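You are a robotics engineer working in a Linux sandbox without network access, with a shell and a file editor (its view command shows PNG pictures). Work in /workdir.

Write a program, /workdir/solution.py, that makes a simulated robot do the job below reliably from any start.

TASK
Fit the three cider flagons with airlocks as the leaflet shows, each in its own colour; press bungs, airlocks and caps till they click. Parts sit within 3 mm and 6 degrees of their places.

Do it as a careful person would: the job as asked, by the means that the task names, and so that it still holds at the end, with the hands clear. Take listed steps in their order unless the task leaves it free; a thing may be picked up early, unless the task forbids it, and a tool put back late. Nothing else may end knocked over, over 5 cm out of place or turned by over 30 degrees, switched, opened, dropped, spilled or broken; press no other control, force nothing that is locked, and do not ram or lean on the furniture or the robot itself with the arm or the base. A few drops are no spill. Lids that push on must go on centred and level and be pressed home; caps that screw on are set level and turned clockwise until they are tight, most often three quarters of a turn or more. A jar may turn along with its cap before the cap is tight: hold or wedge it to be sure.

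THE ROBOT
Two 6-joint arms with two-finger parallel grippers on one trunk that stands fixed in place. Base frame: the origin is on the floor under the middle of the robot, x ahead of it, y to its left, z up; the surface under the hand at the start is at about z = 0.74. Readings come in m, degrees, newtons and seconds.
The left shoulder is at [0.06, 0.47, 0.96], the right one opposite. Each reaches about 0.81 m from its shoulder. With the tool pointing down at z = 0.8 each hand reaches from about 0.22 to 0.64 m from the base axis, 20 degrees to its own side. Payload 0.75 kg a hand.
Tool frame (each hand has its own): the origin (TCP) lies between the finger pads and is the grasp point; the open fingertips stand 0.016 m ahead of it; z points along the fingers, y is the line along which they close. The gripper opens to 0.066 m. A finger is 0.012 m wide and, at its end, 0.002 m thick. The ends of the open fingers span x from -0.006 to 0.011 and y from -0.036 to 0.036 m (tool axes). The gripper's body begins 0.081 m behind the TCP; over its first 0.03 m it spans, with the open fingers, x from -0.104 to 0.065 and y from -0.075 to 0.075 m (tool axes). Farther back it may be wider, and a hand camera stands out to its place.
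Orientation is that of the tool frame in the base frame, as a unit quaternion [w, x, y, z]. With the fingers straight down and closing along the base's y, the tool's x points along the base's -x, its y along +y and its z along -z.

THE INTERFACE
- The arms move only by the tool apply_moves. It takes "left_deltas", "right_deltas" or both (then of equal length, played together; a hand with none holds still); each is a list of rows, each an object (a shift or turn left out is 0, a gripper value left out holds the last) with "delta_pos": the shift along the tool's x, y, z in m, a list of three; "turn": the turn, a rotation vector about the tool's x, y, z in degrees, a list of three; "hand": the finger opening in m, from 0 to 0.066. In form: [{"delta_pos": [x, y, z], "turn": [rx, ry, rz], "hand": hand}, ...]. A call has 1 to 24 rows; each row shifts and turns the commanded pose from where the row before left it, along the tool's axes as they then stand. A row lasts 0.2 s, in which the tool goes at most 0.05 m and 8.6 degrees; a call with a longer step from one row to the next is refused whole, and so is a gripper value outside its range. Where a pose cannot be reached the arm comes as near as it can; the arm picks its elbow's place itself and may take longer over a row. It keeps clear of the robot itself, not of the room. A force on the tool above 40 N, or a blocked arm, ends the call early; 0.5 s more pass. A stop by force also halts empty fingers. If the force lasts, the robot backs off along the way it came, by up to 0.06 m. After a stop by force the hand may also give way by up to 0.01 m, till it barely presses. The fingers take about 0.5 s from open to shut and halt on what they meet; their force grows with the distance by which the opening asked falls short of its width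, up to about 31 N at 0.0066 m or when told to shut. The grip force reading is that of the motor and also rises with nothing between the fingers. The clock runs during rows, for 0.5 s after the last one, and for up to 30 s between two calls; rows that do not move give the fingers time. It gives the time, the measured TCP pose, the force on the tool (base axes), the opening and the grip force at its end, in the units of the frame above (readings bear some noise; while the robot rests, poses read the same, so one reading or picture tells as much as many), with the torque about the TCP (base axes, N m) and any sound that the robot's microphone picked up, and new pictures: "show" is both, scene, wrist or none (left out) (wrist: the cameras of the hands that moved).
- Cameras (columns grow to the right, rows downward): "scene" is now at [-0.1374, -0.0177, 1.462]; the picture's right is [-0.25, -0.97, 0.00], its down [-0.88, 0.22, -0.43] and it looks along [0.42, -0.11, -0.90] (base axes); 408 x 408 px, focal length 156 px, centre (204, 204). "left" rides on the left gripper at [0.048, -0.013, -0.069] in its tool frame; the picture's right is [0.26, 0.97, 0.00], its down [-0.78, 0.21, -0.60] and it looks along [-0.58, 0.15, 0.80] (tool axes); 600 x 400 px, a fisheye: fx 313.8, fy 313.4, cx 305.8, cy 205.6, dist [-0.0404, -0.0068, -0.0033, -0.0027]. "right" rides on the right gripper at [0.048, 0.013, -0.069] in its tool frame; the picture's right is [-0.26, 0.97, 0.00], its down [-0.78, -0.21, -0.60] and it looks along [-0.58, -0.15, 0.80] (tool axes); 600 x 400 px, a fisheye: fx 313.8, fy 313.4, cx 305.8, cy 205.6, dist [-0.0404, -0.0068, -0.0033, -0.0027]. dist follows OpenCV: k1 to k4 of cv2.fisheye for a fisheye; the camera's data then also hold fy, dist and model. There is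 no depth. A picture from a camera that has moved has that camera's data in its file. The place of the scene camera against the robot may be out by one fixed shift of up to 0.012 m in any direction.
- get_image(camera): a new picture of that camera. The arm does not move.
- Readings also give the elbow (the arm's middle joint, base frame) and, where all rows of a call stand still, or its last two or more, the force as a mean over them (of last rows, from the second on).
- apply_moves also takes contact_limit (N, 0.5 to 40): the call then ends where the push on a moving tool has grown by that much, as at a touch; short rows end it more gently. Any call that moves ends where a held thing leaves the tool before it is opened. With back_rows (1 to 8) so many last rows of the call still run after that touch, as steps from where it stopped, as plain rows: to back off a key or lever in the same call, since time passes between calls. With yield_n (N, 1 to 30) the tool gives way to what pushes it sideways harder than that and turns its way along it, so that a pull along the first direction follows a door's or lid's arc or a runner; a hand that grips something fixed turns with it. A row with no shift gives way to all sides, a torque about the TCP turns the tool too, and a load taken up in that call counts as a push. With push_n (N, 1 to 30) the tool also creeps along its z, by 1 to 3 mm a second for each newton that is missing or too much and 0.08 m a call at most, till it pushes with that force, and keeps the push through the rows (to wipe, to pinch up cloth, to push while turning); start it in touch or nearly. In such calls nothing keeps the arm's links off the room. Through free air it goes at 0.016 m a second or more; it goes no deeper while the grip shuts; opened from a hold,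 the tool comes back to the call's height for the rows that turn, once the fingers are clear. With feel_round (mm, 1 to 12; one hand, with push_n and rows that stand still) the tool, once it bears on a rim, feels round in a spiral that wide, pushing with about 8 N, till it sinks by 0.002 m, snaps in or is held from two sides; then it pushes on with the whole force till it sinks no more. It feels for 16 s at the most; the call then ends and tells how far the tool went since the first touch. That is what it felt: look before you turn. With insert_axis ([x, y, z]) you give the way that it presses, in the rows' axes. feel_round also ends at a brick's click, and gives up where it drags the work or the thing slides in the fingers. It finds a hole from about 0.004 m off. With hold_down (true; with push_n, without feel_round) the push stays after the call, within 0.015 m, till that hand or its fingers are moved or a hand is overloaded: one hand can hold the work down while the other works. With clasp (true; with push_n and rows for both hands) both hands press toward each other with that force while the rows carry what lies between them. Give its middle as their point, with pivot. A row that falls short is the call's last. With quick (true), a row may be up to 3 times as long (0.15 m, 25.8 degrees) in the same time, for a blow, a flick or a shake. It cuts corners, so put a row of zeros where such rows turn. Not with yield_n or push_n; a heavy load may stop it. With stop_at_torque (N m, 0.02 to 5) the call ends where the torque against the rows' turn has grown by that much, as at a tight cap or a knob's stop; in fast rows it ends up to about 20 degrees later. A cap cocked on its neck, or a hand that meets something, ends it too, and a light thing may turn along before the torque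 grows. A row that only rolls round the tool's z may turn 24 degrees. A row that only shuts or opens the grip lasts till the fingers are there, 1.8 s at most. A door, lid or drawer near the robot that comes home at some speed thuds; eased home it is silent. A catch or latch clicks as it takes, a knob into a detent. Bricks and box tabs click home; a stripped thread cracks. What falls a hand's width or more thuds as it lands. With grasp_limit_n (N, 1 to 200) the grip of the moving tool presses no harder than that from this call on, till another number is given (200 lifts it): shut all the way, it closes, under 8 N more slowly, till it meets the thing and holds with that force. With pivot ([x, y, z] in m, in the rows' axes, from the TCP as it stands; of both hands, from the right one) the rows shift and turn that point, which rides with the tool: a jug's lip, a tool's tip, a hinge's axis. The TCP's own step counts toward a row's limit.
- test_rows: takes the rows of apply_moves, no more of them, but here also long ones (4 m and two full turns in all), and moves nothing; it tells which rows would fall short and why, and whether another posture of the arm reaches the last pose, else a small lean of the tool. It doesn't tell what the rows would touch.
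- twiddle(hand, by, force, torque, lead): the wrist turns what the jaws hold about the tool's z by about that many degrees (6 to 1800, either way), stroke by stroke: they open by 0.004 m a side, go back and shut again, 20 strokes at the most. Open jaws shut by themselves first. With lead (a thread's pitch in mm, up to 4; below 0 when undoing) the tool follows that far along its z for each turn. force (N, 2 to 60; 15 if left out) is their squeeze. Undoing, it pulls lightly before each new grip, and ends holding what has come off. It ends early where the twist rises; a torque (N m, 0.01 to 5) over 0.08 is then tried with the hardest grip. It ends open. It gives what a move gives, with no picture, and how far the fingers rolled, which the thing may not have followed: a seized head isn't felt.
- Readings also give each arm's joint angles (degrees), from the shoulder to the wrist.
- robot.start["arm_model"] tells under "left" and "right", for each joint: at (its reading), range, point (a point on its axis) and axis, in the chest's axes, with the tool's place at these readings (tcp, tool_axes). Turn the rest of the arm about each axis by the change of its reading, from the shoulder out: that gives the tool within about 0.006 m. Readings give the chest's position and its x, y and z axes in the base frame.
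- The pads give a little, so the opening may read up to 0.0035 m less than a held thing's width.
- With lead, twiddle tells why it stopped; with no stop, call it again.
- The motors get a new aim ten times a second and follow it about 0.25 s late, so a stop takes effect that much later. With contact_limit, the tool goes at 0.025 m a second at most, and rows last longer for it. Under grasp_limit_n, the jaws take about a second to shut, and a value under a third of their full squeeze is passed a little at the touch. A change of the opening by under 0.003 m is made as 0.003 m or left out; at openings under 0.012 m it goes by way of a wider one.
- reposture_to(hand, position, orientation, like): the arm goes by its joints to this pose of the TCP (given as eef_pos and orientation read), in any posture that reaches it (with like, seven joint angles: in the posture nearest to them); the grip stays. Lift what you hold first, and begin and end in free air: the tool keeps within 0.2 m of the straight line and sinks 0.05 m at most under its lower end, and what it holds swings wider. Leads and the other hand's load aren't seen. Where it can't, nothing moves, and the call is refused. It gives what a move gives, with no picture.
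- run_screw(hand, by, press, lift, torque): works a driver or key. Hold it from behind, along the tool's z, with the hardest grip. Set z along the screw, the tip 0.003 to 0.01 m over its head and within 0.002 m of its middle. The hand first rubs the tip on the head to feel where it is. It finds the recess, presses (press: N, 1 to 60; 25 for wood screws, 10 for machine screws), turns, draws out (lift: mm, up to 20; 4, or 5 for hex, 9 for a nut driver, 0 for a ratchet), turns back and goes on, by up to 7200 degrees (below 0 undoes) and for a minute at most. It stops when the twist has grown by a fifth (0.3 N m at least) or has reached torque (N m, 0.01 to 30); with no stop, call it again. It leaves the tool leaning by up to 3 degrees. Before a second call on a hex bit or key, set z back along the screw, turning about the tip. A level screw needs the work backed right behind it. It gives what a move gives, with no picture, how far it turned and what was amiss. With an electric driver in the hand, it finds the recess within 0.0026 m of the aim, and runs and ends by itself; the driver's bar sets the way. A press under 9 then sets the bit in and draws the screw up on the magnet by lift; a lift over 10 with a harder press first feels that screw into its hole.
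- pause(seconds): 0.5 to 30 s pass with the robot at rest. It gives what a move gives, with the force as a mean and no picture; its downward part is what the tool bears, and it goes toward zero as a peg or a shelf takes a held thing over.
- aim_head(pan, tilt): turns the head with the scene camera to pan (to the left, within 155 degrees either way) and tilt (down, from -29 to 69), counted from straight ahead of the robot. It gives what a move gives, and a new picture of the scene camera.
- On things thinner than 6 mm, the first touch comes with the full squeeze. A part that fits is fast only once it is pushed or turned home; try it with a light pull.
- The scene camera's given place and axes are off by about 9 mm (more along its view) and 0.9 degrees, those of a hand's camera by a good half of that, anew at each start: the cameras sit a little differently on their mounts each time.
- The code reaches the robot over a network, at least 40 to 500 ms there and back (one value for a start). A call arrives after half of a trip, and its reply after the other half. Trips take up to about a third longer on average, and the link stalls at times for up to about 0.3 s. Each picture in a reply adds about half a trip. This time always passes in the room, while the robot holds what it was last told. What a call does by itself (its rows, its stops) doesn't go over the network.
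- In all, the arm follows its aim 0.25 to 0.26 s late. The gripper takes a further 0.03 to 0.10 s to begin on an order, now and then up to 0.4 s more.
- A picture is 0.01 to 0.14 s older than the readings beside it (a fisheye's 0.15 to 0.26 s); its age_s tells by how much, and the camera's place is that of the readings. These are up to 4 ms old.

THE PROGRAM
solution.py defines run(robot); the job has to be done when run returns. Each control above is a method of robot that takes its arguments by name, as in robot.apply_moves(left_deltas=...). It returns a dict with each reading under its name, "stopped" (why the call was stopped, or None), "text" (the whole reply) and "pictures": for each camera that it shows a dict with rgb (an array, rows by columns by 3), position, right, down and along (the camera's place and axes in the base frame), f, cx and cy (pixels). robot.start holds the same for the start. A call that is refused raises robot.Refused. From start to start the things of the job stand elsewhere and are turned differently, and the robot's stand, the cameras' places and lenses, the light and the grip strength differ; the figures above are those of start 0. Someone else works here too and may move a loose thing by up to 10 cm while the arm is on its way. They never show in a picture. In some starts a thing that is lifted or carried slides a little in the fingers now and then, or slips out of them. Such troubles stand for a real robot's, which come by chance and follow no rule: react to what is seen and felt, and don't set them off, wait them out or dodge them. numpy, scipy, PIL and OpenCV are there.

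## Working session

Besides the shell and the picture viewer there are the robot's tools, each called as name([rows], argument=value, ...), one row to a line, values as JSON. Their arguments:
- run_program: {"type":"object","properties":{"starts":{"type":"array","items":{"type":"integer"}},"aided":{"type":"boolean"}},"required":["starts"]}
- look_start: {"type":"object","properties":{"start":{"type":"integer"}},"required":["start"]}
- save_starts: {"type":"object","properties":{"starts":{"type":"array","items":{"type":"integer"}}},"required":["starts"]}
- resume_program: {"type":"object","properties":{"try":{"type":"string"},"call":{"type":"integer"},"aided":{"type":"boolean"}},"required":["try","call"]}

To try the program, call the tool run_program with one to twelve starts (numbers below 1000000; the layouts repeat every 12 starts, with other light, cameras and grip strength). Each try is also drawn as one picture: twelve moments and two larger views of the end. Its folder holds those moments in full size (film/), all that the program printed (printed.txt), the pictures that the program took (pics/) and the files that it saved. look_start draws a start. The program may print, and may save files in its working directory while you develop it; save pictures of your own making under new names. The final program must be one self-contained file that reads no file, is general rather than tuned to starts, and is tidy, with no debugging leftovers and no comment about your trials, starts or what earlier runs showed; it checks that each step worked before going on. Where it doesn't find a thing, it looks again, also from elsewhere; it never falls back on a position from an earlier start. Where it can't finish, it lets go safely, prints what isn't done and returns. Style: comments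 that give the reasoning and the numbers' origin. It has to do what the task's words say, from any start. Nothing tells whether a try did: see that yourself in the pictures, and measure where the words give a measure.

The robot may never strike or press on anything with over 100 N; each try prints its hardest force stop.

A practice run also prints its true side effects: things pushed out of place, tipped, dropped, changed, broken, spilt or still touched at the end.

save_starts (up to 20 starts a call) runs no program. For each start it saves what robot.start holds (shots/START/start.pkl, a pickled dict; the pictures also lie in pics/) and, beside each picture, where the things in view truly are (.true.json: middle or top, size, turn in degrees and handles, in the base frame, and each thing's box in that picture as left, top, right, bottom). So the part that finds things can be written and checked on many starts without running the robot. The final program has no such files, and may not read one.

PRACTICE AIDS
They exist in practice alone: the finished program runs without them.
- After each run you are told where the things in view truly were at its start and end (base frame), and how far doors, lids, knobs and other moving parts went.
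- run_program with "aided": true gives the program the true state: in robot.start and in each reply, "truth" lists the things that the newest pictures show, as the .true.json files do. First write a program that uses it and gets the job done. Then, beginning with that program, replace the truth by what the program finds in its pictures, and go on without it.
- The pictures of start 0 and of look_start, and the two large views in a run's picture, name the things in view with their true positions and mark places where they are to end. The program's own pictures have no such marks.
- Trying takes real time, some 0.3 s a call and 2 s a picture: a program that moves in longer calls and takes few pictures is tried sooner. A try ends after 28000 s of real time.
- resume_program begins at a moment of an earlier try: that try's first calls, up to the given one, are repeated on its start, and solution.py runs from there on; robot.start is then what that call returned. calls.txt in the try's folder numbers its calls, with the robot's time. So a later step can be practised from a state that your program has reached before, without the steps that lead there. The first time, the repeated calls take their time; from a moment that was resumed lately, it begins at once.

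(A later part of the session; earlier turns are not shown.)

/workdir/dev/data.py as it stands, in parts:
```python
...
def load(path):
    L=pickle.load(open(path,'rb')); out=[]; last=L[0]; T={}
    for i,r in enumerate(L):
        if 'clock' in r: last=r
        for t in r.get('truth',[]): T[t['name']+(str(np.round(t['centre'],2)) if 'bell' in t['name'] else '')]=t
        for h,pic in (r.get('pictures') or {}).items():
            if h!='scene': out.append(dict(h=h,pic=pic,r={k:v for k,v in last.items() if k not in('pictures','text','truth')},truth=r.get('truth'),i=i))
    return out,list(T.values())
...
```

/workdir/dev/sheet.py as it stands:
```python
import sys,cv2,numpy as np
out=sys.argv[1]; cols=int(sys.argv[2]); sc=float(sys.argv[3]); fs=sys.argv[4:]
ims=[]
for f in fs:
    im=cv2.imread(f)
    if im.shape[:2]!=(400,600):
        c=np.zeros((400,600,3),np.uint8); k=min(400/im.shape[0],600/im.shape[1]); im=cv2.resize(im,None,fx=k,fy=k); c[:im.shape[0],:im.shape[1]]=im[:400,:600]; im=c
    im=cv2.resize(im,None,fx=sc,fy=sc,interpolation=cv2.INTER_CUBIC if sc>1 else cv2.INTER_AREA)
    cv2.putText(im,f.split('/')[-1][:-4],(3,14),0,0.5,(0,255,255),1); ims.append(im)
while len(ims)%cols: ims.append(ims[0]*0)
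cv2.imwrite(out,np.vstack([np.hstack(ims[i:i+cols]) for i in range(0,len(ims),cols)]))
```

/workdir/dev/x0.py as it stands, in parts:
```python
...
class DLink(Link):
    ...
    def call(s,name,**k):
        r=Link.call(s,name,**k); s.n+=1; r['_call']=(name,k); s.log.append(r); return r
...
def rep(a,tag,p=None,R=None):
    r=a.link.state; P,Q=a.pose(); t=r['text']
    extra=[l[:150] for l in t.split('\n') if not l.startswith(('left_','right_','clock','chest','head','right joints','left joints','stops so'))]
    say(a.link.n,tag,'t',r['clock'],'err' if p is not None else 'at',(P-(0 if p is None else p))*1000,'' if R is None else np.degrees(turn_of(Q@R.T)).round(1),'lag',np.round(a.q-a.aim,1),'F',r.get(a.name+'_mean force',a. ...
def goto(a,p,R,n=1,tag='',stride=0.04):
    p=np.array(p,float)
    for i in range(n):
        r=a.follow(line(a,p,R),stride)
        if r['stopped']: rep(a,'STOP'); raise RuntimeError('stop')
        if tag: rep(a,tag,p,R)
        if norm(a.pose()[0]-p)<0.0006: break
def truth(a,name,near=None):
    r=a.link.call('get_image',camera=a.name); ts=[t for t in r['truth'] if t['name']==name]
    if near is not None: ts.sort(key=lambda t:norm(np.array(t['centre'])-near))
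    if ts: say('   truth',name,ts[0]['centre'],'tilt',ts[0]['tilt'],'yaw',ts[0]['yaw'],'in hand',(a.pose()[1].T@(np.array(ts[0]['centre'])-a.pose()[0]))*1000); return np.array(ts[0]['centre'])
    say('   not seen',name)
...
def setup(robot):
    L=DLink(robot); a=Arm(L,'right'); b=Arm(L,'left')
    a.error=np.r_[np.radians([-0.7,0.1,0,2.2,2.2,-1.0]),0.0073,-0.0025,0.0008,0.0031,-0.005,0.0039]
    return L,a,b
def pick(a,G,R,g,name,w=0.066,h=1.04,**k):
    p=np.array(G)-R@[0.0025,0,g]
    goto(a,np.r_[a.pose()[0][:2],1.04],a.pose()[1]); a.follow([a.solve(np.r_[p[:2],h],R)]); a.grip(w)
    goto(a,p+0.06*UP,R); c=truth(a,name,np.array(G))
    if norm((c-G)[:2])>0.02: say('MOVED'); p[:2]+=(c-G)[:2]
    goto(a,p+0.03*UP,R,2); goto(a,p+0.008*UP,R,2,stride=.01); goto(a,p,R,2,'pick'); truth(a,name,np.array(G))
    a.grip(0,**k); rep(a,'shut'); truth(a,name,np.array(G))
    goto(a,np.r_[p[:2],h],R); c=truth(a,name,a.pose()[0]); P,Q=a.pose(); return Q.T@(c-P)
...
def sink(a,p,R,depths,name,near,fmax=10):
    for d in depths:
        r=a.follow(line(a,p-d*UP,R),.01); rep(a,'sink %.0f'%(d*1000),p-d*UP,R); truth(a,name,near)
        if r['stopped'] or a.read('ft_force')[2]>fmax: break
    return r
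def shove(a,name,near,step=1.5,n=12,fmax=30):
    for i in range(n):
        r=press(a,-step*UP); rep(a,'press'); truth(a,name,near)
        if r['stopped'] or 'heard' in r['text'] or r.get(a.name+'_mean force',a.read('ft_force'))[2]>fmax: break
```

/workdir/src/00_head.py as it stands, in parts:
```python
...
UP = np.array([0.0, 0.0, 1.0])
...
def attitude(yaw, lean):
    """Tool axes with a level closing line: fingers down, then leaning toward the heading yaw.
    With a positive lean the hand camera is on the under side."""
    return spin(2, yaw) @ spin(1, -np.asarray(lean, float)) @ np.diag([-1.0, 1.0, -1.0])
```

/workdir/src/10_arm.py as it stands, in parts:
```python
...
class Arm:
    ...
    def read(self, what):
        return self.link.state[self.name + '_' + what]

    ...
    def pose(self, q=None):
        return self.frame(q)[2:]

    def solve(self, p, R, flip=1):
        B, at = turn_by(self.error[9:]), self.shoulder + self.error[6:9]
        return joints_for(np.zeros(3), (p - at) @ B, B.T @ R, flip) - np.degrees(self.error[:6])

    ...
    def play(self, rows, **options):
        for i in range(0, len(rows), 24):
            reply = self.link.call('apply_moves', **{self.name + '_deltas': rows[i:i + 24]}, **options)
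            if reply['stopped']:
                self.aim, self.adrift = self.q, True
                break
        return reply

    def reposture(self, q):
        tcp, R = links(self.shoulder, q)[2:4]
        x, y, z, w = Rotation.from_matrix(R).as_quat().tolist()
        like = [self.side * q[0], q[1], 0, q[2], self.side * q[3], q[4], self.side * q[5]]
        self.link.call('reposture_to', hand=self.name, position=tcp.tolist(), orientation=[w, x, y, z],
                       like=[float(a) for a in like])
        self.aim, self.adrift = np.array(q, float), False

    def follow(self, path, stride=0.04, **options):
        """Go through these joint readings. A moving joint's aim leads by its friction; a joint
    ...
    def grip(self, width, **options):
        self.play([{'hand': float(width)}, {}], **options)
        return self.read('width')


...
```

```bash
cd /workdir; cut -c1-230 $(ls -d runs/* | tail -1)/log.txt
```

```text
   truth green airlock [0.514, -0.599, 0.757] tilt 90 yaw -160.0 in hand [-5.79  0.23 65.85]
11 pick t 100.1 err [-0.87  0.35 -0.93] [-0.1  0.1 -0.1] lag [ 0.2  0.2 -0.   0.1  0.3  0. ] F [4.8, -0.5, 3.5] w 0.0602 0.1
12 pick t 101.1 err [ 2.35 -0.05  2.74] [ 0.2 -0.4 -0. ] lag [0.1 1.4 0.1 0.1 0.2 0. ] F [-14.1, 1.9, -0.3] w 0.0602 0.1
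   truth green airlock [0.514, -0.599, 0.757] tilt 90 yaw -160.0 in hand [17.94  0.84 15.04]
14 shut t 102.5 at [ 536.5  -592.38  765.  ]  lag [ 0.1  1.4 -0.2  0.1  0.5 -0.1] F [-11.16, 2.0, 0.63] w 0.0328 30.8
   truth green airlock [0.515, -0.601, 0.759] tilt 90 yaw 117.0 in hand [18.57 -0.75 15.07]
   truth green airlock [0.512, -0.601, 0.893] tilt 87 yaw 122.0 in hand [18.53 -1.24 13.92]
   truth green airlock [0.399, -0.3, 0.951] tilt 7 yaw 160.0 in hand [20.15 -1.3  13.61]
23 sink -12 t 116.2 err [ 0.04  0.13 -0.61] [ 0.2 -0.1  0.3] lag [ 0.   0.1  0.  -0.4 -0.4  0.4] F [0.4, 0.0, 4.1] w 0.0319 30.8
   truth green airlock [0.4, -0.3, 0.936] tilt 7 yaw 160.0 in hand [21.15 -1.44 13.94]
25 sink -6 t 117.4 err [-0.7   0.54  0.07] [0.2 0.  0. ] lag [-0.1  0.1 -0.1  0.3 -0.1 -0.1] F [1.3, 0.4, 4.5] w 0.0319 31.0
   truth green airlock [0.4, -0.3, 0.931] tilt 7 yaw 160.0 in hand [20.5  -1.73 14.57]
27 sink -2 t 118.6 err [-0.16 -0.72 -0.77] [0.1 0.  0.1] lag [ 0.   0.1  0.1 -0.2 -0.3  0.2] F [0.1, 0.6, 4.4] w 0.0319 30.5
   truth green airlock [0.4, -0.301, 0.927] tilt 7 yaw 160.0 in hand [19.99 -1.48 13.69]
29 sink 2 t 119.7 err [ 0.01 -0.16  2.82] [-0.4 -0.5 -0. ] lag [ 0.  -0.1  0.2  0.3  0.5 -0.6] F [-4.8, -7.0, 7.9] w 0.0319 30.9
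   truth green airlock [0.4, -0.3, 0.926] tilt 7 yaw 160.0 in hand [20.75 -0.85 13.56]
31 sink 6 t 120.9 err [ 1.92 -0.05  6.74] [ 0.1 -0.9  0. ] lag [-0.  -0.7 -0.4 -0.1  0.6 -0.7] F [-2.9, -0.5, 12.1] w 0.0319 31.2
   truth green airlock [0.402, -0.3, 0.927] tilt 5 yaw 161.0 in hand [19.79 -1.21 13.08]
33 press t 122.3 at [ 398.4  -298.24  950.25]  lag [-0.1 -0.9 -0.6 -0.6  0.9 -0.3] F [-1.18, -0.58, 15.4] w 0.0319 31.0
   truth green airlock [0.402, -0.3, 0.927] tilt 5 yaw 161.0 in hand [19.71 -1.59 12.88]
35 press t 123.6 at [ 398.9  -298.11  950.23]  lag [-0.2 -1.2 -0.6 -1.5  0.9  0.3] F [-2.67, 1.09, 19.12] w 0.0319 31.5
   truth green airlock [0.403, -0.299, 0.927] tilt 5 yaw 161.0 in hand [19.55 -0.77 13.2 ]
37 press t 125.0 at [ 398.95 -297.6   950.06]  lag [-0.3 -1.4 -0.8 -2.   1.1  0.4] F [2.02, 2.69, 22.32] w 0.0319 30.6
   truth green airlock [0.402, -0.299, 0.927] tilt 5 yaw 161.0 in hand [19.82 -1.35 12.18]
39 press t 126.4 at [ 398.57 -297.69  949.68]  lag [-0.2 -1.7 -1.  -2.2  1.3  0.6] F [3.64, 2.24, 25.09] w 0.0319 30.7
   truth green airlock [0.402, -0.299, 0.926] tilt 5 yaw 161.0 in hand [20.23 -1.26 12.77]
41 press t 127.8 at [ 397.09 -297.48  948.35]  lag [-0.  -2.1 -1.1 -2.   1.4  0.4] F [2.31, 3.13, 25.17] w 0.0319 31.1
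   truth green airlock [0.401, -0.299, 0.926] tilt 6 yaw 161.0 in hand [18.75 -1.4  12.8 ]
43 press t 129.1 at [ 395.71 -297.64  945.65]  lag [ 0.1 -2.3 -1.2 -1.8  1.4  0. ] F [0.76, 2.27, 26.18] w 0.0319 31.0
   truth green airlock [0.4, -0.299, 0.926] tilt 8 yaw 161.0 in hand [16.02 -1.08 12.2 ]
45 press t 130.5 at [ 394.21 -297.69  943.  ]  lag [ 0.1 -2.6 -1.1 -2.   1.1  0.5] F [-1.98, 2.26, 29.77] w 0.0319 31.1
   truth green airlock [0.398, -0.299, 0.926] tilt 10 yaw 161.0 in hand [13.72 -1.16 10.74]
47 press t 131.9 at [ 392.24 -298.05  940.69]  lag [ 0.3 -2.9 -1.1 -1.8  1.1  0.3] F [-3.4, 2.15, 30.54] w 0.0319 31.0
   truth green airlock [0.396, -0.3, 0.923] tilt 10 yaw 161.0 in hand [14.25 -1.75 11.18]
49 open t 133.2 at [ 384.72 -305.64  914.65]  lag [ 0.3 -0.1 -0.2  0.5  0.3 -0.4] F [1.6, 2.9, 7.33] w 0.0599 0.0
   truth green airlock [0.4, -0.3, 0.91] tilt 0 yaw 165.0 in hand [-3.49  7.09 14.99]
   truth green airlock [0.4, -0.3, 0.91] tilt 0 yaw 165.0 in hand [14.12  7.77 62.66]
   truth green airlock [0.4, -0.3, 0.91] tilt 0 yaw 165.0 in hand [67.52 10.45 89.19]
```

```bash
cd /workdir; ls runs/016_start0/pics/*.png; python3 dev/sheet.py v/a.png 3 1 $(ls runs/016_start0/pics/*right.png | sed -n '3p;5p;6p;9p;21p;22p')
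```

```text
runs/016_start0/pics/117_right.png
runs/016_start0/pics/126_right.png
runs/016_start0/pics/128_right.png
runs/016_start0/pics/130_right.png
runs/016_start0/pics/137_right.png
runs/016_start0/pics/139_right.png
runs/016_start0/pics/141_right.png
runs/016_start0/pics/143_right.png
runs/016_start0/pics/145_right.png
runs/016_start0/pics/148_right.png
runs/016_start0/pics/150_right.png
runs/016_start0/pics/152_right.png
runs/016_start0/pics/154_right.png
runs/016_start0/pics/156_right.png
runs/016_start0/pics/159_right.png
runs/016_start0/pics/161_right.png
runs/016_start0/pics/163_right.png
runs/016_start0/pics/165_right.png
runs/016_start0/pics/167_right.png
runs/016_start0/pics/170_right.png
runs/016_start0/pics/172_right.png
```

View /workdir/v/a.png

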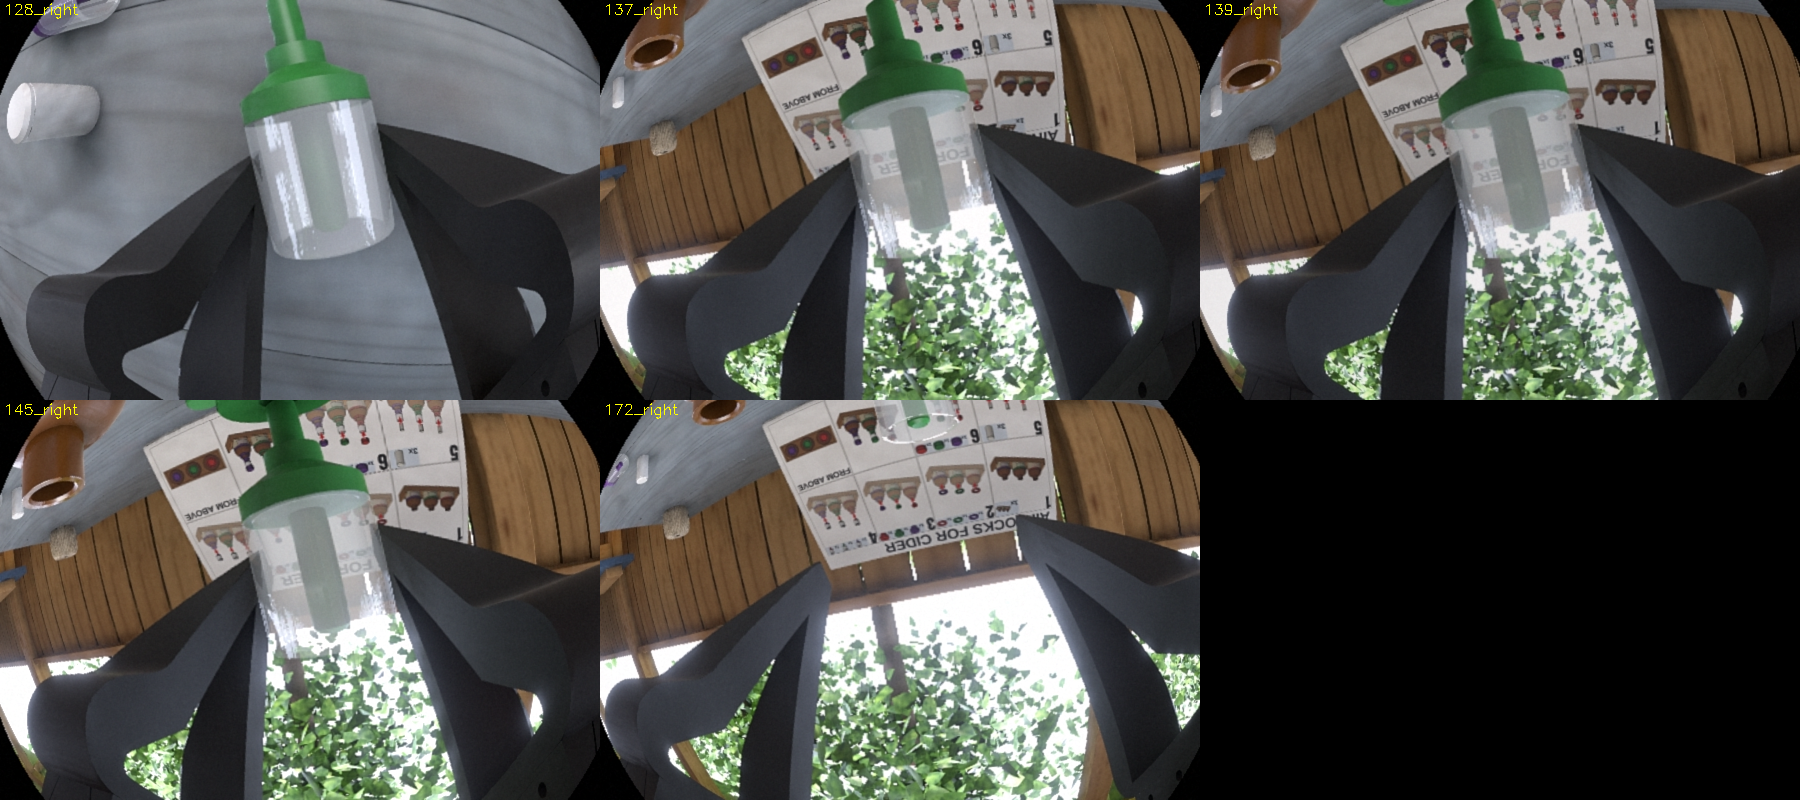

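```bash
cd /workdir; tail -2 runs/016_start0/calls.txt; cat src/00_head.py src/10_arm.py dev/x0.py > solution.py; cat >> solution.py <<'EOF'
def run(robot):
    L,a,b=setup(robot)
    try:
        a.reposture(a.q+np.array([0,-5,0,0,0,0]))
        M=np.array([.4,-.3,.945]); R=attitude(25,5)
        a.follow([a.solve(np.array([.38,-.3,1.06]),R)]); truth(a,'green airlock'); a.grip(0)
        p=M-R@[.0025,0,.018]
        goto(a,p+.04*UP,R); truth(a,'green airlock'); goto(a,p+.02*UP,R,stride=.01)
        sink(a,p,R,[-.008,-.004,-.002,0,.002,.004,.006,.008,.01,.012,.014,.017,.020,.023,.026,.03],'green airlock',M,8)
        shove(a,'green airlock',M,1.0,20)
        goto(a,a.pose()[0]+.06*UP,R); truth(a,'green airlock',M); a.grip(.066); truth(a,'green airlock',M);  a.play([{}])
    finally: pickle.dump(L.log,open('log.pkl','wb'))
EOF
```

```text
147 136.5 s get_image
148 137.4 s apply_moves
```

resume_program(try="016_start0", call=148, aided=true)

```text
start 0: the program ran to its end; ended at 168 s after 38 calls; force stops 0; side effects: none; picture: runs/017_start0/film.png
truly, at the start (base frame, m): red neck ring middle [0.33, -0.066, 0.746], turned 128.0 degrees; float bell middle [0.3, -0.524, 0.761], turned 119.0 degrees; green neck ring middle [0.528, 0.039, 0.746], turned -149.0 degrees; float bell middle [0.256, -0.506, 0.761], turned -14.0 degrees; purple neck ring middle [0.263, -0.424, 0.746], turned -10.0 degrees; float bell middle [0.516, -0.701, 0.761], turned 3.0 degrees; red bung middle [0.499, -0.054, 0.753], turned -123.0 degrees; red airlock middle [0.528, -0.306, 0.757], turned -53.0 degrees; red dust cap middle [0.292, -0.618, 0.751], turned -7.0 degrees; green bung middle [0.569, -0.221, 0.753], turned 10.0 degrees; green airlock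 middle [0.514, -0.599, 0.757], turned -160.0 degrees; green dust cap middle [0.592, -0.408, 0.751], turned -29.0 degrees; purple bung middle [0.34, 0.169, 0.753], turned 45.0 degrees; purple airlock middle [0.46, -0.725, 0.757], turned -94.0 degrees; purple dust cap middle [0.298, -0.172, 0.751], turned -130.0 degrees; flagon carrier middle [0.4, -0.3, 0.81], turned -90.0 degrees
truly, at the end (base frame, m): red neck ring middle [0.33, -0.066, 0.746], turned 128.0 degrees; float bell middle [0.3, -0.524, 0.761], turned 119.0 degrees; green neck ring middle [0.528, 0.039, 0.746], turned -149.0 degrees; float bell middle [0.256, -0.506, 0.761], turned -14.0 degrees; purple neck ring middle [0.263, -0.424, 0.746], turned -10.0 degrees; float bell middle [0.516, -0.701, 0.761], turned 3.0 degrees; red bung middle [0.499, -0.054, 0.753], turned -123.0 degrees; red airlock middle [0.528, -0.306, 0.757], turned -53.0 degrees; red dust cap middle [0.292, -0.618, 0.751], turned -7.0 degrees; green bung middle [0.4, -0.3, 0.879], turned 7.0 degrees; green airlock middle [0.4, -0.3, 0.909], turned 171.0 degrees; green dust cap middle [0.592, -0.408, 0.751], turned -29.0 degrees; purple bung middle [0.34, 0.169, 0.753], turned 45.0 degrees; purple airlock middle [0.46, -0.725, 0.757], turned -94.0 degrees; purple dust cap middle [0.298, -0.172, 0.751], turned -130.0 degrees; flagon carrier middle [0.4, -0.3, 0.81], turned -90.0 degrees
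```

```bash
cd /workdir; cut -c1-230 $(ls -d runs/* | tail -1)/log.txt
```

```text
   truth green airlock [0.4, -0.3, 0.909] tilt 0 yaw 171.0 in hand [ -4.05  -8.44 152.08]
   truth green airlock [0.4, -0.3, 0.909] tilt 0 yaw 171.0 in hand [10.02  0.11 94.7 ]
8 sink -8 t 147.6 err [ 0.03  0.31 -0.  ] [-0.2 -0.2  0.1] lag [ 0.2  0.1 -0.2 -0.3  0.4  0.4] F [1.6, 0.2, 4.4] w 0.0 24.2
   truth green airlock [0.4, -0.3, 0.909] tilt 0 yaw 171.0 in hand [ 6.64  0.05 61.8 ]
10 sink -4 t 148.8 err [-0.12  1.   -0.67] [ 0.  -0.2  0.1] lag [ 0.3  0.1 -0.1 -0.2  0.2  0.3] F [0.5, 0.7, 5.4] w 0.0 24.6
   truth green airlock [0.4, -0.3, 0.909] tilt 0 yaw 171.0 in hand [ 6.42 -0.93 57.13]
12 sink -2 t 149.9 err [-0.81  0.21 -1.72] [-0.1  0.1  0.1] lag [ 0.3  0.2 -0.  -0.   0.1  0.2] F [1.0, 1.0, 5.1] w 0.0 24.8
   truth green airlock [0.4, -0.3, 0.909] tilt 0 yaw 171.0 in hand [ 4.86 -0.5  54.21]
14 sink 0 t 151.1 err [1.31 0.19 0.3 ] [ 0.2 -0.4 -0. ] lag [ 0.2  1.1  0.3 -0.1  0.1 -0. ] F [-1.8, 0.6, -0.6] w 0.0 24.3
   truth green airlock [0.4, -0.3, 0.909] tilt 0 yaw 171.0 in hand [ 7.32  0.41 54.  ]
16 sink 2 t 152.5 err [-0.48 -0.6  -0.56] [-0.  -0.1  0.1] lag [-0.   0.   0.1 -0.1 -0.  -0.1] F [-1.5, -1.4, 3.6] w 0.0 24.5
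   truth green airlock [0.4, -0.3, 0.909] tilt 0 yaw 171.0 in hand [ 4.79  0.38 51.37]
18 sink 4 t 153.6 err [-0.18 -0.51  1.44] [ 0.  -0.1  0.1] lag [-0.  -0.1  0.3 -0.1  0.6 -0.3] F [-8.0, -3.9, 4.5] w 0.0 24.4
   truth green airlock [0.4, -0.3, 0.909] tilt 0 yaw 171.0 in hand [ 5.14  0.43 51.34]
20 sink 6 t 154.8 err [ 0.02 -0.51  3.24] [ 0.  -0.1  0.1] lag [-0.  -0.2 -0.4 -0.   0.9 -0.4] F [-4.0, -2.2, 11.9] w 0.0 24.3
   truth green airlock [0.4, -0.3, 0.909] tilt 0 yaw 171.0 in hand [ 5.33  0.48 51.12]
22 press t 156.2 at [ 401.07 -300.13  960.26]  lag [-0.1 -0.5 -0.4 -0.   0.6 -0.4] F [0.09, 0.24, 20.97] w 0.0 24.5
   truth green airlock [0.4, -0.3, 0.909] tilt 0 yaw 171.0 in hand [ 5.7   0.58 50.95]
24 press t 157.7 at [ 401.07 -300.14  960.25]  lag [-0.  -0.8 -0.5 -0.1  0.5 -0.4] F [-1.21, -0.96, 21.37] w 0.0 23.9
   truth green airlock [0.4, -0.3, 0.909] tilt 0 yaw 171.0 in hand [ 5.73  0.62 50.94]
26 press t 159.1 at [ 401.07 -300.22  960.17]  lag [-0.1 -1.  -0.7  0.   0.5 -0.2] F [-4.2, -1.41, 19.96] w 0.0 24.3
   truth green airlock [0.4, -0.3, 0.909] tilt 0 yaw 171.0 in hand [ 5.68  0.57 50.86]
28 press t 160.5 at [ 401.07 -300.12  960.17]  lag [-0.1 -1.2 -0.9  0.   0.4 -0.3] F [-0.46, -0.26, 23.44] w 0.0 23.3
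   truth green airlock [0.4, -0.3, 0.909] tilt 0 yaw 171.0 in hand [ 5.73  0.49 50.85]
30 press t 161.9 at [ 401.08 -300.32  960.06]  lag [-0.1 -1.4 -1.   0.   0.3 -0.2] F [2.34, 1.13, 27.4] w 0.0 24.3
   truth green airlock [0.4, -0.3, 0.909] tilt 0 yaw 171.0 in hand [ 5.66  0.67 50.75]
32 press t 163.2 at [ 401.08 -300.31  959.96]  lag [-0.2 -1.7 -1.1  0.1  0.2 -0.4] F [5.42, 3.62, 31.9] w 0.0 24.3
   truth green airlock [0.4, -0.3, 0.909] tilt 0 yaw 171.0 in hand [ 5.72  0.58 50.65]
   truth green airlock [0.4, -0.3, 0.909] tilt 0 yaw 171.0 in hand [  9.49   2.26 109.38]
   truth green airlock [0.4, -0.3, 0.909] tilt 0 yaw 171.0 in hand [  9.89   2.97 110.8 ]
```

```bash
cd /workdir; python3 - <<'EOF'
import pickle
for run in ('016','017'):
    L=pickle.load(open(f'runs/{run}_start0/log.pkl','rb'))
    for i,r in enumerate(L):
        t=[l for l in r.get('text','').split('\n') if 'heard' in l]
        a=[(x['centre'],x['yaw'],x['foot_top_z']) for x in r.get('truth',[]) if x['name']=='green airlock']
        if t or (run=='017' and i<8) or (run=='016' and i>46): print(run,i,r.get('_call',[0])[0],t,a,r.get('right_eef_pos'),r.get('right_ft_force'),[k for k in r if 'ear' in k])
EOF
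python3 dev/sheet.py v/a.png 3 1 $(ls runs/017_start0/pics/*right.png | sed -n '1p;2p;3p;9p;16p;17p')
```

```text
016 47 apply_moves [] [([0.396, -0.299, 0.923], 161.0, [0.885, 0.961])] [0.3829, -0.2835, 0.9367] [-3.3, 1.7, 29.5] []
016 48 get_image [] [([0.396, -0.3, 0.923], 161.0, [0.885, 0.961])] None None []
016 49 apply_moves [] [([0.4, -0.3, 0.91], 165.0, [0.875, 0.945])] [0.3754, -0.2913, 0.9104] [0.4, 1.2, 3.5] []
016 50 get_image [] [([0.4, -0.3, 0.91], 165.0, [0.875, 0.945])] None None []
016 51 apply_moves [] [([0.4, -0.3, 0.91], 165.0, [0.875, 0.945])] [0.3402, -0.289, 0.9464] [6.4, 7.6, -4.5] []
016 52 get_image [] [([0.4, -0.3, 0.91], 165.0, [0.875, 0.945])] None None []
016 53 apply_moves [] [([0.4, -0.3, 0.91], 165.0, [0.875, 0.945])] [0.3406, -0.2912, 1.0091] [2.4, -0.7, -7.6] []
016 54 get_image [] [([0.4, -0.3, 0.91], 165.0, [0.875, 0.945])] None None []
016 55 apply_moves [] [([0.4, -0.3, 0.91], 165.0, [0.875, 0.945])] [0.3407, -0.2911, 1.0096] [1.9, 0.5, -6.5] []
017 0 0 [] [([0.4, -0.3, 0.909], 171.0, [0.874, 0.944])] [0.3407, -0.2903, 1.0092] [2.4, 0.9, -7.3] []
017 1 reposture_to [] [([0.4, -0.3, 0.909], 171.0, [0.874, 0.944])] [0.3382, -0.2936, 1.0266] [1.6, 6.6, -3.3] []
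017 2 apply_moves [] [([0.4, -0.3, 0.909], 171.0, [0.874, 0.944])] [0.382, -0.2972, 1.0588] [-9.6, -4.6, -5.8] []
017 3 get_image [] [([0.4, -0.3, 0.909], 171.0, [0.874, 0.944])] None None []
017 4 apply_moves [] [([0.4, -0.3, 0.909], 171.0, [0.874, 0.944])] [0.382, -0.2973, 1.0591] [-7.2, -3.4, -3.4] []
017 5 apply_moves [] [([0.4, -0.3, 0.909], 171.0, [0.874, 0.944])] [0.4033, -0.2967, 1.0028] [0.7, 1.3, 5.3] []
017 6 get_image [] [([0.4, -0.3, 0.909], 171.0, [0.874, 0.944])] None None []
017 7 apply_moves [] [([0.4, -0.3, 0.909], 171.0, [0.874, 0.944])] [0.4032, -0.2964, 0.982] [1.6, -0.3, 5.8] []
```

View /workdir/v/a.png

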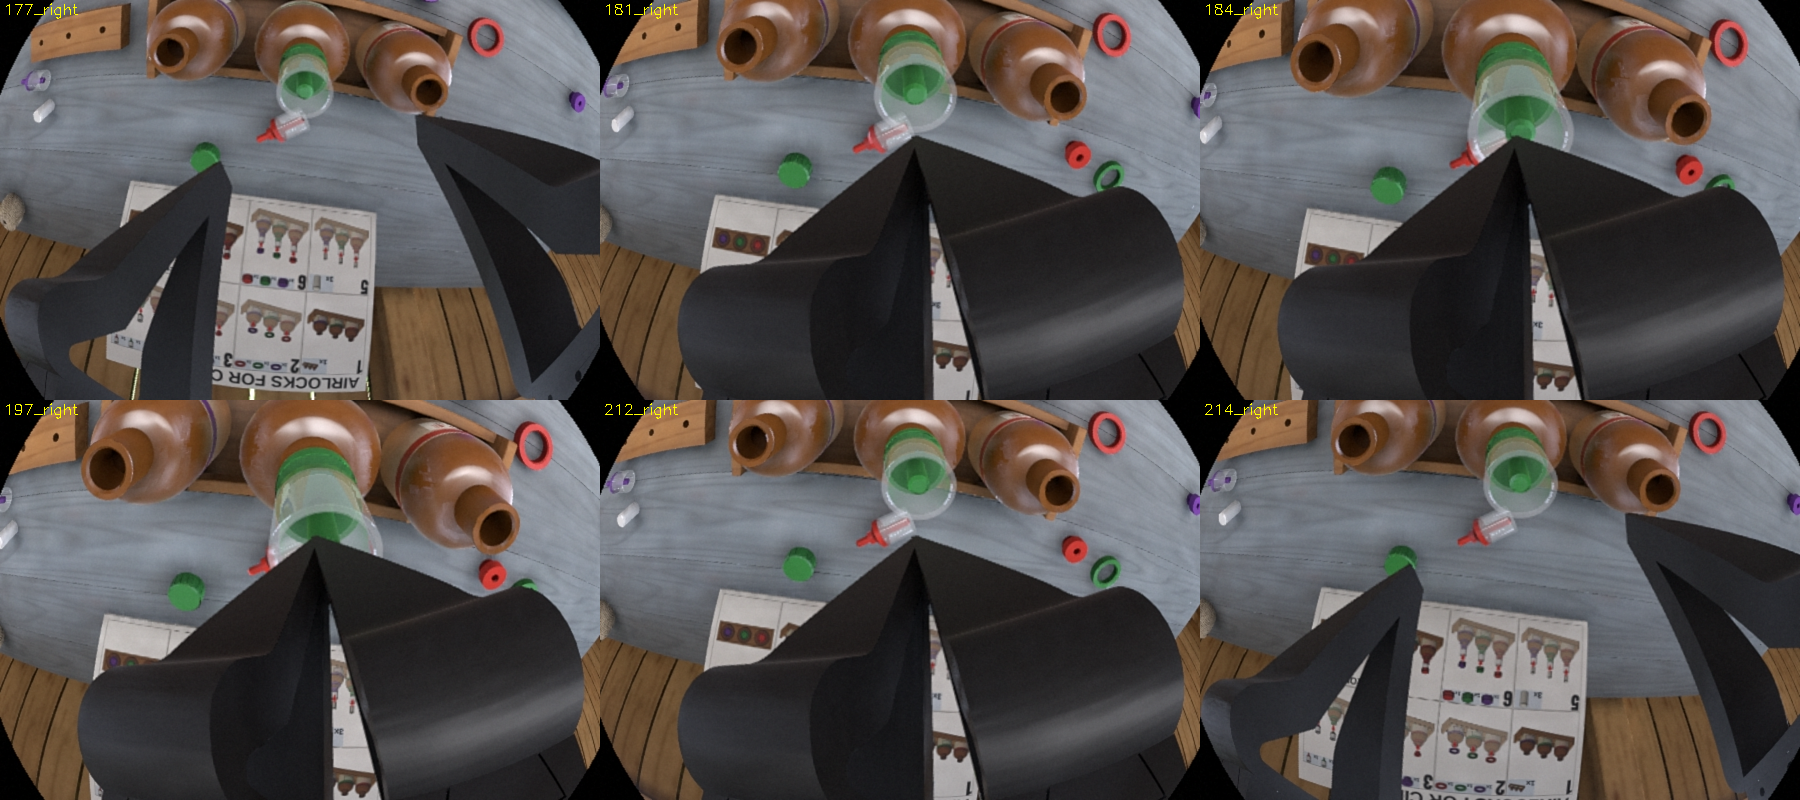

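```bash
cd /workdir; tail -1 runs/017_start0/calls.txt; python3 - <<'EOF'
s=open('dev/x0.py').read()
s=s.replace("""    r=a.link.call('get_image',camera=a.name); ts=""","""    r=a.link.call('get_image',camera=a.name) if pic else a.link.state; ts=""").replace("def truth(a,name,near=None):","def truth(a,name,near=None,pic=True):")
s=s.replace("rep(a,'press'); truth(a,name,near)","rep(a,'press'); truth(a,name,near,False)")
open('dev/x0.py','w').write(s)
EOF
cat src/00_head.py src/10_arm.py dev/x0.py > solution.py; cat >> solution.py <<'EOF'
def run(robot):
    L,a,b=setup(robot)
    try:
        a.reposture(a.q+np.array([0,-5,0,0,0,0]))
        M=np.array([.4,-.3,.944]); R=attitude(-25,20)
        hold=pick(a,[.516,-.701,.775],R,.010,'float bell',.045,grasp_limit_n=200)
        R=attitude(25,20); p=M+.0215*UP-R@hold
        a.follow([a.solve(p+.07*UP,R)]); goto(a,p+.03*UP,R,stride=.01); truth(a,'float bell',M)
        sink(a,p,R,[-.012,-.005,.002,.008,.014,.017],'float bell',M,9)
        a.grip(.045); rep(a,'open'); truth(a,'float bell',M)
        goto(a,a.pose()[0]+.06*UP,R); truth(a,'float bell',M)
        R=attitude(10,20)
        hold=pick(a,[.592,-.408,.755],R,.010,'green dust cap',.062,1.04,grasp_limit_n=200)
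        R=attitude(25,20); p=M+.0115*UP-R@hold
        a.follow([a.solve(p+.07*UP,R)]); goto(a,p+.04*UP,R,stride=.01); truth(a,'green dust cap',M)
        sink(a,p,R,[-.02,-.012,-.005,-.001,.002,.005,.008,.011,.014,.017],'green dust cap',M,8)
        shove(a,'green dust cap',M,1.0,20,24)
        goto(a,a.pose()[0],R); rep(a,'relax')
        a.grip(.062); rep(a,'open'); truth(a,'green dust cap',M)
        goto(a,a.pose()[0]+.06*UP,R); truth(a,'green dust cap',M);  a.play([{}])
    finally: pickle.dump(L.log,open('log.pkl','wb'))
EOF
```

```text
186 167.7 s apply_moves
```

resume_program(try="017_start0", call=186, aided=true)

```text
start 0: the program ran to its end; ended at 250 s after 81 calls; force stops 0; side effects: none; picture: runs/018_start0/film.png
truly, at the start (base frame, m): red neck ring middle [0.33, -0.066, 0.746], turned 128.0 degrees; float bell middle [0.3, -0.524, 0.761], turned 119.0 degrees; green neck ring middle [0.528, 0.039, 0.746], turned -149.0 degrees; float bell middle [0.256, -0.506, 0.761], turned -14.0 degrees; purple neck ring middle [0.263, -0.424, 0.746], turned -10.0 degrees; float bell middle [0.516, -0.701, 0.761], turned 3.0 degrees; red bung middle [0.499, -0.054, 0.753], turned -123.0 degrees; red airlock middle [0.528, -0.306, 0.757], turned -53.0 degrees; red dust cap middle [0.292, -0.618, 0.751], turned -7.0 degrees; green bung middle [0.569, -0.221, 0.753], turned 10.0 degrees; green airlock middle [0.514, -0.599, 0.757], turned -160.0 degrees; green dust cap middle [0.592, -0.408, 0.751], turned -29.0 degrees; purple bung middle [0.34, 0.169, 0.753], turned 45.0 degrees; purple airlock middle [0.46, -0.725, 0.757], turned -94.0 degrees; purple dust cap middle [0.298, -0.172, 0.751], turned -130.0 degrees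; flagon carrier middle [0.4, -0.3, 0.81], turned -90.0 degrees
truly, at the end (base frame, m): red neck ring middle [0.33, -0.066, 0.746], turned 128.0 degrees; float bell middle [0.3, -0.524, 0.761], turned 119.0 degrees; green neck ring middle [0.528, 0.039, 0.746], turned -149.0 degrees; float bell middle [0.256, -0.506, 0.761], turned -14.0 degrees; purple neck ring middle [0.263, -0.424, 0.746], turned -10.0 degrees; red bung middle [0.499, -0.054, 0.753], turned -123.0 degrees; red airlock middle [0.528, -0.306, 0.757], turned -53.0 degrees; red dust cap middle [0.292, -0.618, 0.751], turned -7.0 degrees; green bung middle [0.4, -0.3, 0.879], turned 6.0 degrees; green airlock middle [0.4, -0.3, 0.909], turned 170.0 degrees; green dust cap middle [0.4, -0.3, 0.948], turned -17.0 degrees; purple bung middle [0.34, 0.169, 0.753], turned 45.0 degrees; purple airlock middle [0.46, -0.725, 0.757], turned -94.0 degrees; purple dust cap middle [0.298, -0.172, 0.751], turned -130.0 degrees; flagon carrier middle [0.4, -0.3, 0.81], turned -90.0 degrees; leaflet middle [0.757, -0.337, 0.873], turned -91.0 degrees
```

```bash
cd /workdir; cut -c1-230 $(ls -d runs/* | tail -1)/log.txt
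```

```text
   truth float bell [0.516, -0.701, 0.761] tilt 0 yaw 3.0 in hand [28.21  0.86 77.73]
11 pick t 183.3 err [-0.97  0.7  -1.05] [-0.  -0.1  0.3] lag [-0.   0.2  0.1  0.4  0.  -0.7] F [2.3, -0.3, 3.4] w 0.0451 0.1
12 pick t 184.3 err [-0.7  -0.65 -1.63] [ 0.1  0.3 -0.2] lag [-0.1  0.5  0.6 -0.1  0.2 -0. ] F [-9.1, 3.3, 3.0] w 0.0451 0.1
   truth float bell [0.516, -0.701, 0.761] tilt 0 yaw 3.0 in hand [ 6.27  0.92 21.78]
14 shut t 185.7 at [ 515.16 -701.18  784.03]  lag [-0.1  0.5  0.5  0.2  0.2 -0.3] F [-6.73, 3.25, 3.6] w 0.0204 31.2
   truth float bell [0.516, -0.702, 0.762] tilt 1 yaw 4.0 in hand [ 6.41 -0.4  21.1 ]
   truth float bell [0.516, -0.703, 1.016] tilt 1 yaw 4.0 in hand [ 5.78 -1.28 22.41]
   truth float bell [0.4, -0.3, 0.997] tilt 1 yaw 53.0 in hand [ 5.04 -1.56 22.15]
21 sink -12 t 196.5 err [-0.14 -1.15 -0.03] [0.3 0.1 0.2] lag [-0.2  0.1 -0.2  0.5  0.4 -0.7] F [1.2, 1.0, 6.2] w 0.0204 30.6
   truth float bell [0.4, -0.301, 0.978] tilt 1 yaw 54.0 in hand [ 5.42 -1.32 21.97]
23 sink -5 t 197.7 err [ 0.24 -1.31  0.51] [ 0.1 -0.1 -0. ] lag [-0.3  0.1 -0.2  0.1  0.4 -0.4] F [1.8, -1.5, 4.9] w 0.0204 30.8
   truth float bell [0.401, -0.301, 0.972] tilt 1 yaw 54.0 in hand [ 4.72 -1.31 21.75]
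25 sink 2 t 198.8 err [0.03 0.03 0.3 ] [ 0.1 -0.2 -0. ] lag [-0.1  0.1 -0.3  0.   0.3 -0.1] F [1.0, -0.8, 5.7] w 0.0204 30.8
   truth float bell [0.401, -0.3, 0.964] tilt 1 yaw 54.0 in hand [ 4.96 -1.71 22.51]
27 sink 8 t 200.0 err [-0.3  -0.05  0.4 ] [ 0.1 -0.2 -0. ] lag [ 0.   0.  -0.2  0.   0.3  0.1] F [1.0, 0.0, 4.7] w 0.0204 31.0
   truth float bell [0.4, -0.3, 0.959] tilt 1 yaw 54.0 in hand [ 5.2  -1.36 21.46]
29 sink 14 t 201.2 err [-0.04 -0.23  1.4 ] [ 0.1 -0.2 -0.2] lag [ 0.  -0.  -0.3 -0.1  0.4  0.1] F [1.1, -0.4, 4.8] w 0.0204 30.8
   truth float bell [0.4, -0.3, 0.954] tilt 1 yaw 54.0 in hand [ 5.35 -1.07 21.41]
31 sink 17 t 202.4 err [-0.91 -0.19  0.6 ] [-0.  -0.1 -0.2] lag [ 0.1 -0.1 -0.1 -0.2  0.4  0.4] F [2.5, 0.2, 5.4] w 0.0204 31.3
   truth float bell [0.399, -0.3, 0.95] tilt 1 yaw 54.0 in hand [ 5.51 -1.04 21.56]
33 open t 203.7 at [ 396.72 -300.18  970.86]  lag [ 0.1  0.1 -0.1 -0.2  0.4  0.4] F [-0.43, -1.32, 2.96] w 0.0454 0.1
   truth float bell [0.4, -0.3, 0.932] tilt 0 yaw 54.0 in hand [10.36 -1.16 37.58]
   truth float bell [0.4, -0.3, 0.932] tilt 0 yaw 54.0 in hand [31.41 -1.91 96.96]
   truth green dust cap [0.592, -0.408, 0.751] tilt 0 yaw -29.0 in hand [22.26  1.12 67.43]
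46 pick t 220.0 err [ 0.62  0.52 -0.51] [-0.1  0.2  0.1] lag [ 0.2  0.4 -0.6 -0.2  0.8  0.3] F [0.8, 0.3, 4.3] w 0.0624 0.1
47 pick t 221.0 err [ 0.14 -0.64 -0.61] [-0.1  0.2  0.2] lag [ 0.1  2.7 -0.5  0.   0.7 -0.1] F [8.4, 1.2, -6.7] w 0.0624 0.1
   truth green dust cap [0.592, -0.408, 0.751] tilt 0 yaw -29.0 in hand [ 3.63  0.67 13.19]
49 shut t 222.4 at [ 590.98 -409.1   764.95]  lag [ 0.   2.7 -0.5  0.1  0.8 -0. ] F [6.16, 1.23, -1.5] w 0.0395 30.6
   truth green dust cap [0.592, -0.41, 0.752] tilt 0 yaw -31.0 in hand [ 3.58 -1.08 12.48]
   truth green dust cap [0.593, -0.409, 1.026] tilt 1 yaw -31.0 in hand [ 2.43 -1.98 12.74]
   truth green dust cap [0.4, -0.299, 0.997] tilt 1 yaw -16.0 in hand [ 2.07 -1.33 12.62]
56 sink -20 t 231.7 err [0.14 2.05 1.77] [ 0.3  0.1 -0.1] lag [-0.   0.3 -0.9  0.2  0.9  0. ] F [1.6, -0.1, 5.5] w 0.0395 30.9
   truth green dust cap [0.4, -0.297, 0.977] tilt 1 yaw -16.0 in hand [ 2.27 -1.12 13.08]
58 sink -12 t 232.9 err [0.05 1.53 0.37] [ 0.3  0.  -0.1] lag [ 0.3  0.3 -0.6  0.2  0.6  0.4] F [1.2, 1.6, 5.3] w 0.0395 31.0
   truth green dust cap [0.4, -0.298, 0.968] tilt 1 yaw -16.0 in hand [ 2.26 -1.59 12.66]
60 sink -5 t 234.1 err [-0.07  0.11 -0.74] [-0. -0.  0.] lag [ 0.2  0.3 -0.4  0.   0.5  0.3] F [0.6, 1.6, 4.9] w 0.0395 30.7
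   truth green dust cap [0.399, -0.299, 0.96] tilt 1 yaw -16.0 in hand [ 2.79 -0.77 12.36]
62 sink -1 t 235.2 err [ 0.57 -0.42 -0.14] [-0.1 -0.1  0.1] lag [ 0.1  0.3 -0.5 -0.1  0.6 -0.1] F [1.5, 0.2, 4.6] w 0.0395 30.9
   truth green dust cap [0.4, -0.3, 0.957] tilt 1 yaw -16.0 in hand [ 2.54 -1.34 12.03]
64 sink 2 t 236.4 err [ 0.41  0.29 -0.05] [-0.1 -0.1 -0.1] lag [-0.1  0.3 -0.6 -0.2  0.6  0.1] F [1.6, -1.0, 5.1] w 0.0395 30.6
   truth green dust cap [0.4, -0.299, 0.954] tilt 1 yaw -16.0 in hand [ 2.32 -1.13 12.2 ]
66 sink 5 t 237.6 err [0.94 0.35 0.65] [-0.1 -0.1  0.1] lag [ 0.2  0.4 -0.8 -0.3  0.7  0.3] F [1.1, 1.0, 5.7] w 0.0395 31.2
   truth green dust cap [0.4, -0.299, 0.951] tilt 1 yaw -16.0 in hand [ 3.04 -0.96 12.69]
68 sink 8 t 238.8 err [ 0.58 -0.08  1.24] [-0.1 -0.2  0. ] lag [ 0.2  0.2 -0.7 -0.3  0.7  0.3] F [1.8, 1.4, 7.8] w 0.0395 30.9
   truth green dust cap [0.4, -0.299, 0.949] tilt 1 yaw -16.0 in hand [ 2.44 -0.73 12.47]
70 sink 11 t 239.9 err [ 1.34 -0.16  2.79] [-0.  -0.5  0. ] lag [ 0.   0.  -0.8 -0.5  0.6  0.4] F [1.2, -0.6, 12.7] w 0.0395 30.7 heard: snap, pop
   truth green dust cap [0.401, -0.3, 0.948] tilt 1 yaw -16.0 in hand [ 2.52 -1.64 11.98]
72 press t 241.3 at [ 398.64 -299.28  959.71]  lag [-0.2 -0.3 -0.8 -0.   0.2 -0.2] F [-0.43, -0.09, 15.26] w 0.0392 30.6
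   truth green dust cap [0.4, -0.3, 0.948] tilt 1 yaw -17.0 in hand [ 3.27 -1.23 11.28]
73 press t 242.6 at [ 398.44 -299.28  959.51]  lag [-0.2 -0.5 -0.9 -0.   0.1 -0.2] F [0.32, -0.49, 15.89] w 0.0392 30.3
   truth green dust cap [0.4, -0.3, 0.948] tilt 0 yaw -17.0 in hand [ 3.02 -1.31 11.17]
74 press t 243.8 at [ 398.45 -299.27  959.42]  lag [-0.2 -0.7 -1.1  0.1 -0.1 -0.4] F [1.45, 0.58, 21.39] w 0.0392 30.3
   truth green dust cap [0.4, -0.3, 0.948] tilt 0 yaw -17.0 in hand [ 3.01 -1.33 11.07]
75 press t 245.0 at [ 398.35 -299.27  959.42]  lag [-0.2 -0.9 -1.2  0.1 -0.2 -0.4] F [4.3, 0.66, 24.97] w 0.0392 29.9
   truth green dust cap [0.4, -0.3, 0.948] tilt 0 yaw -17.0 in hand [ 2.93 -1.37 11.1 ]
76 relax t 246.0 at [ 398.57 -299.24  960.08]  lag [-0.2  0.2  0.8  0.   0.  -0. ] F [-6.8, -3.9, -3.1] w 0.0392 30.8
77 open t 247.0 at [ 398.46 -299.22  960.39]  lag [-0.1  0.2  0.7  0.   0.2 -0. ] F [-7.67, -4.6, -3.01] w 0.0622 0.0
   truth green dust cap [0.4, -0.3, 0.948] tilt 0 yaw -17.0 in hand [ 3.21 -1.35 12.02]
   truth green dust cap [0.4, -0.3, 0.948] tilt 0 yaw -17.0 in hand [24.87 -2.97 69.75]
```

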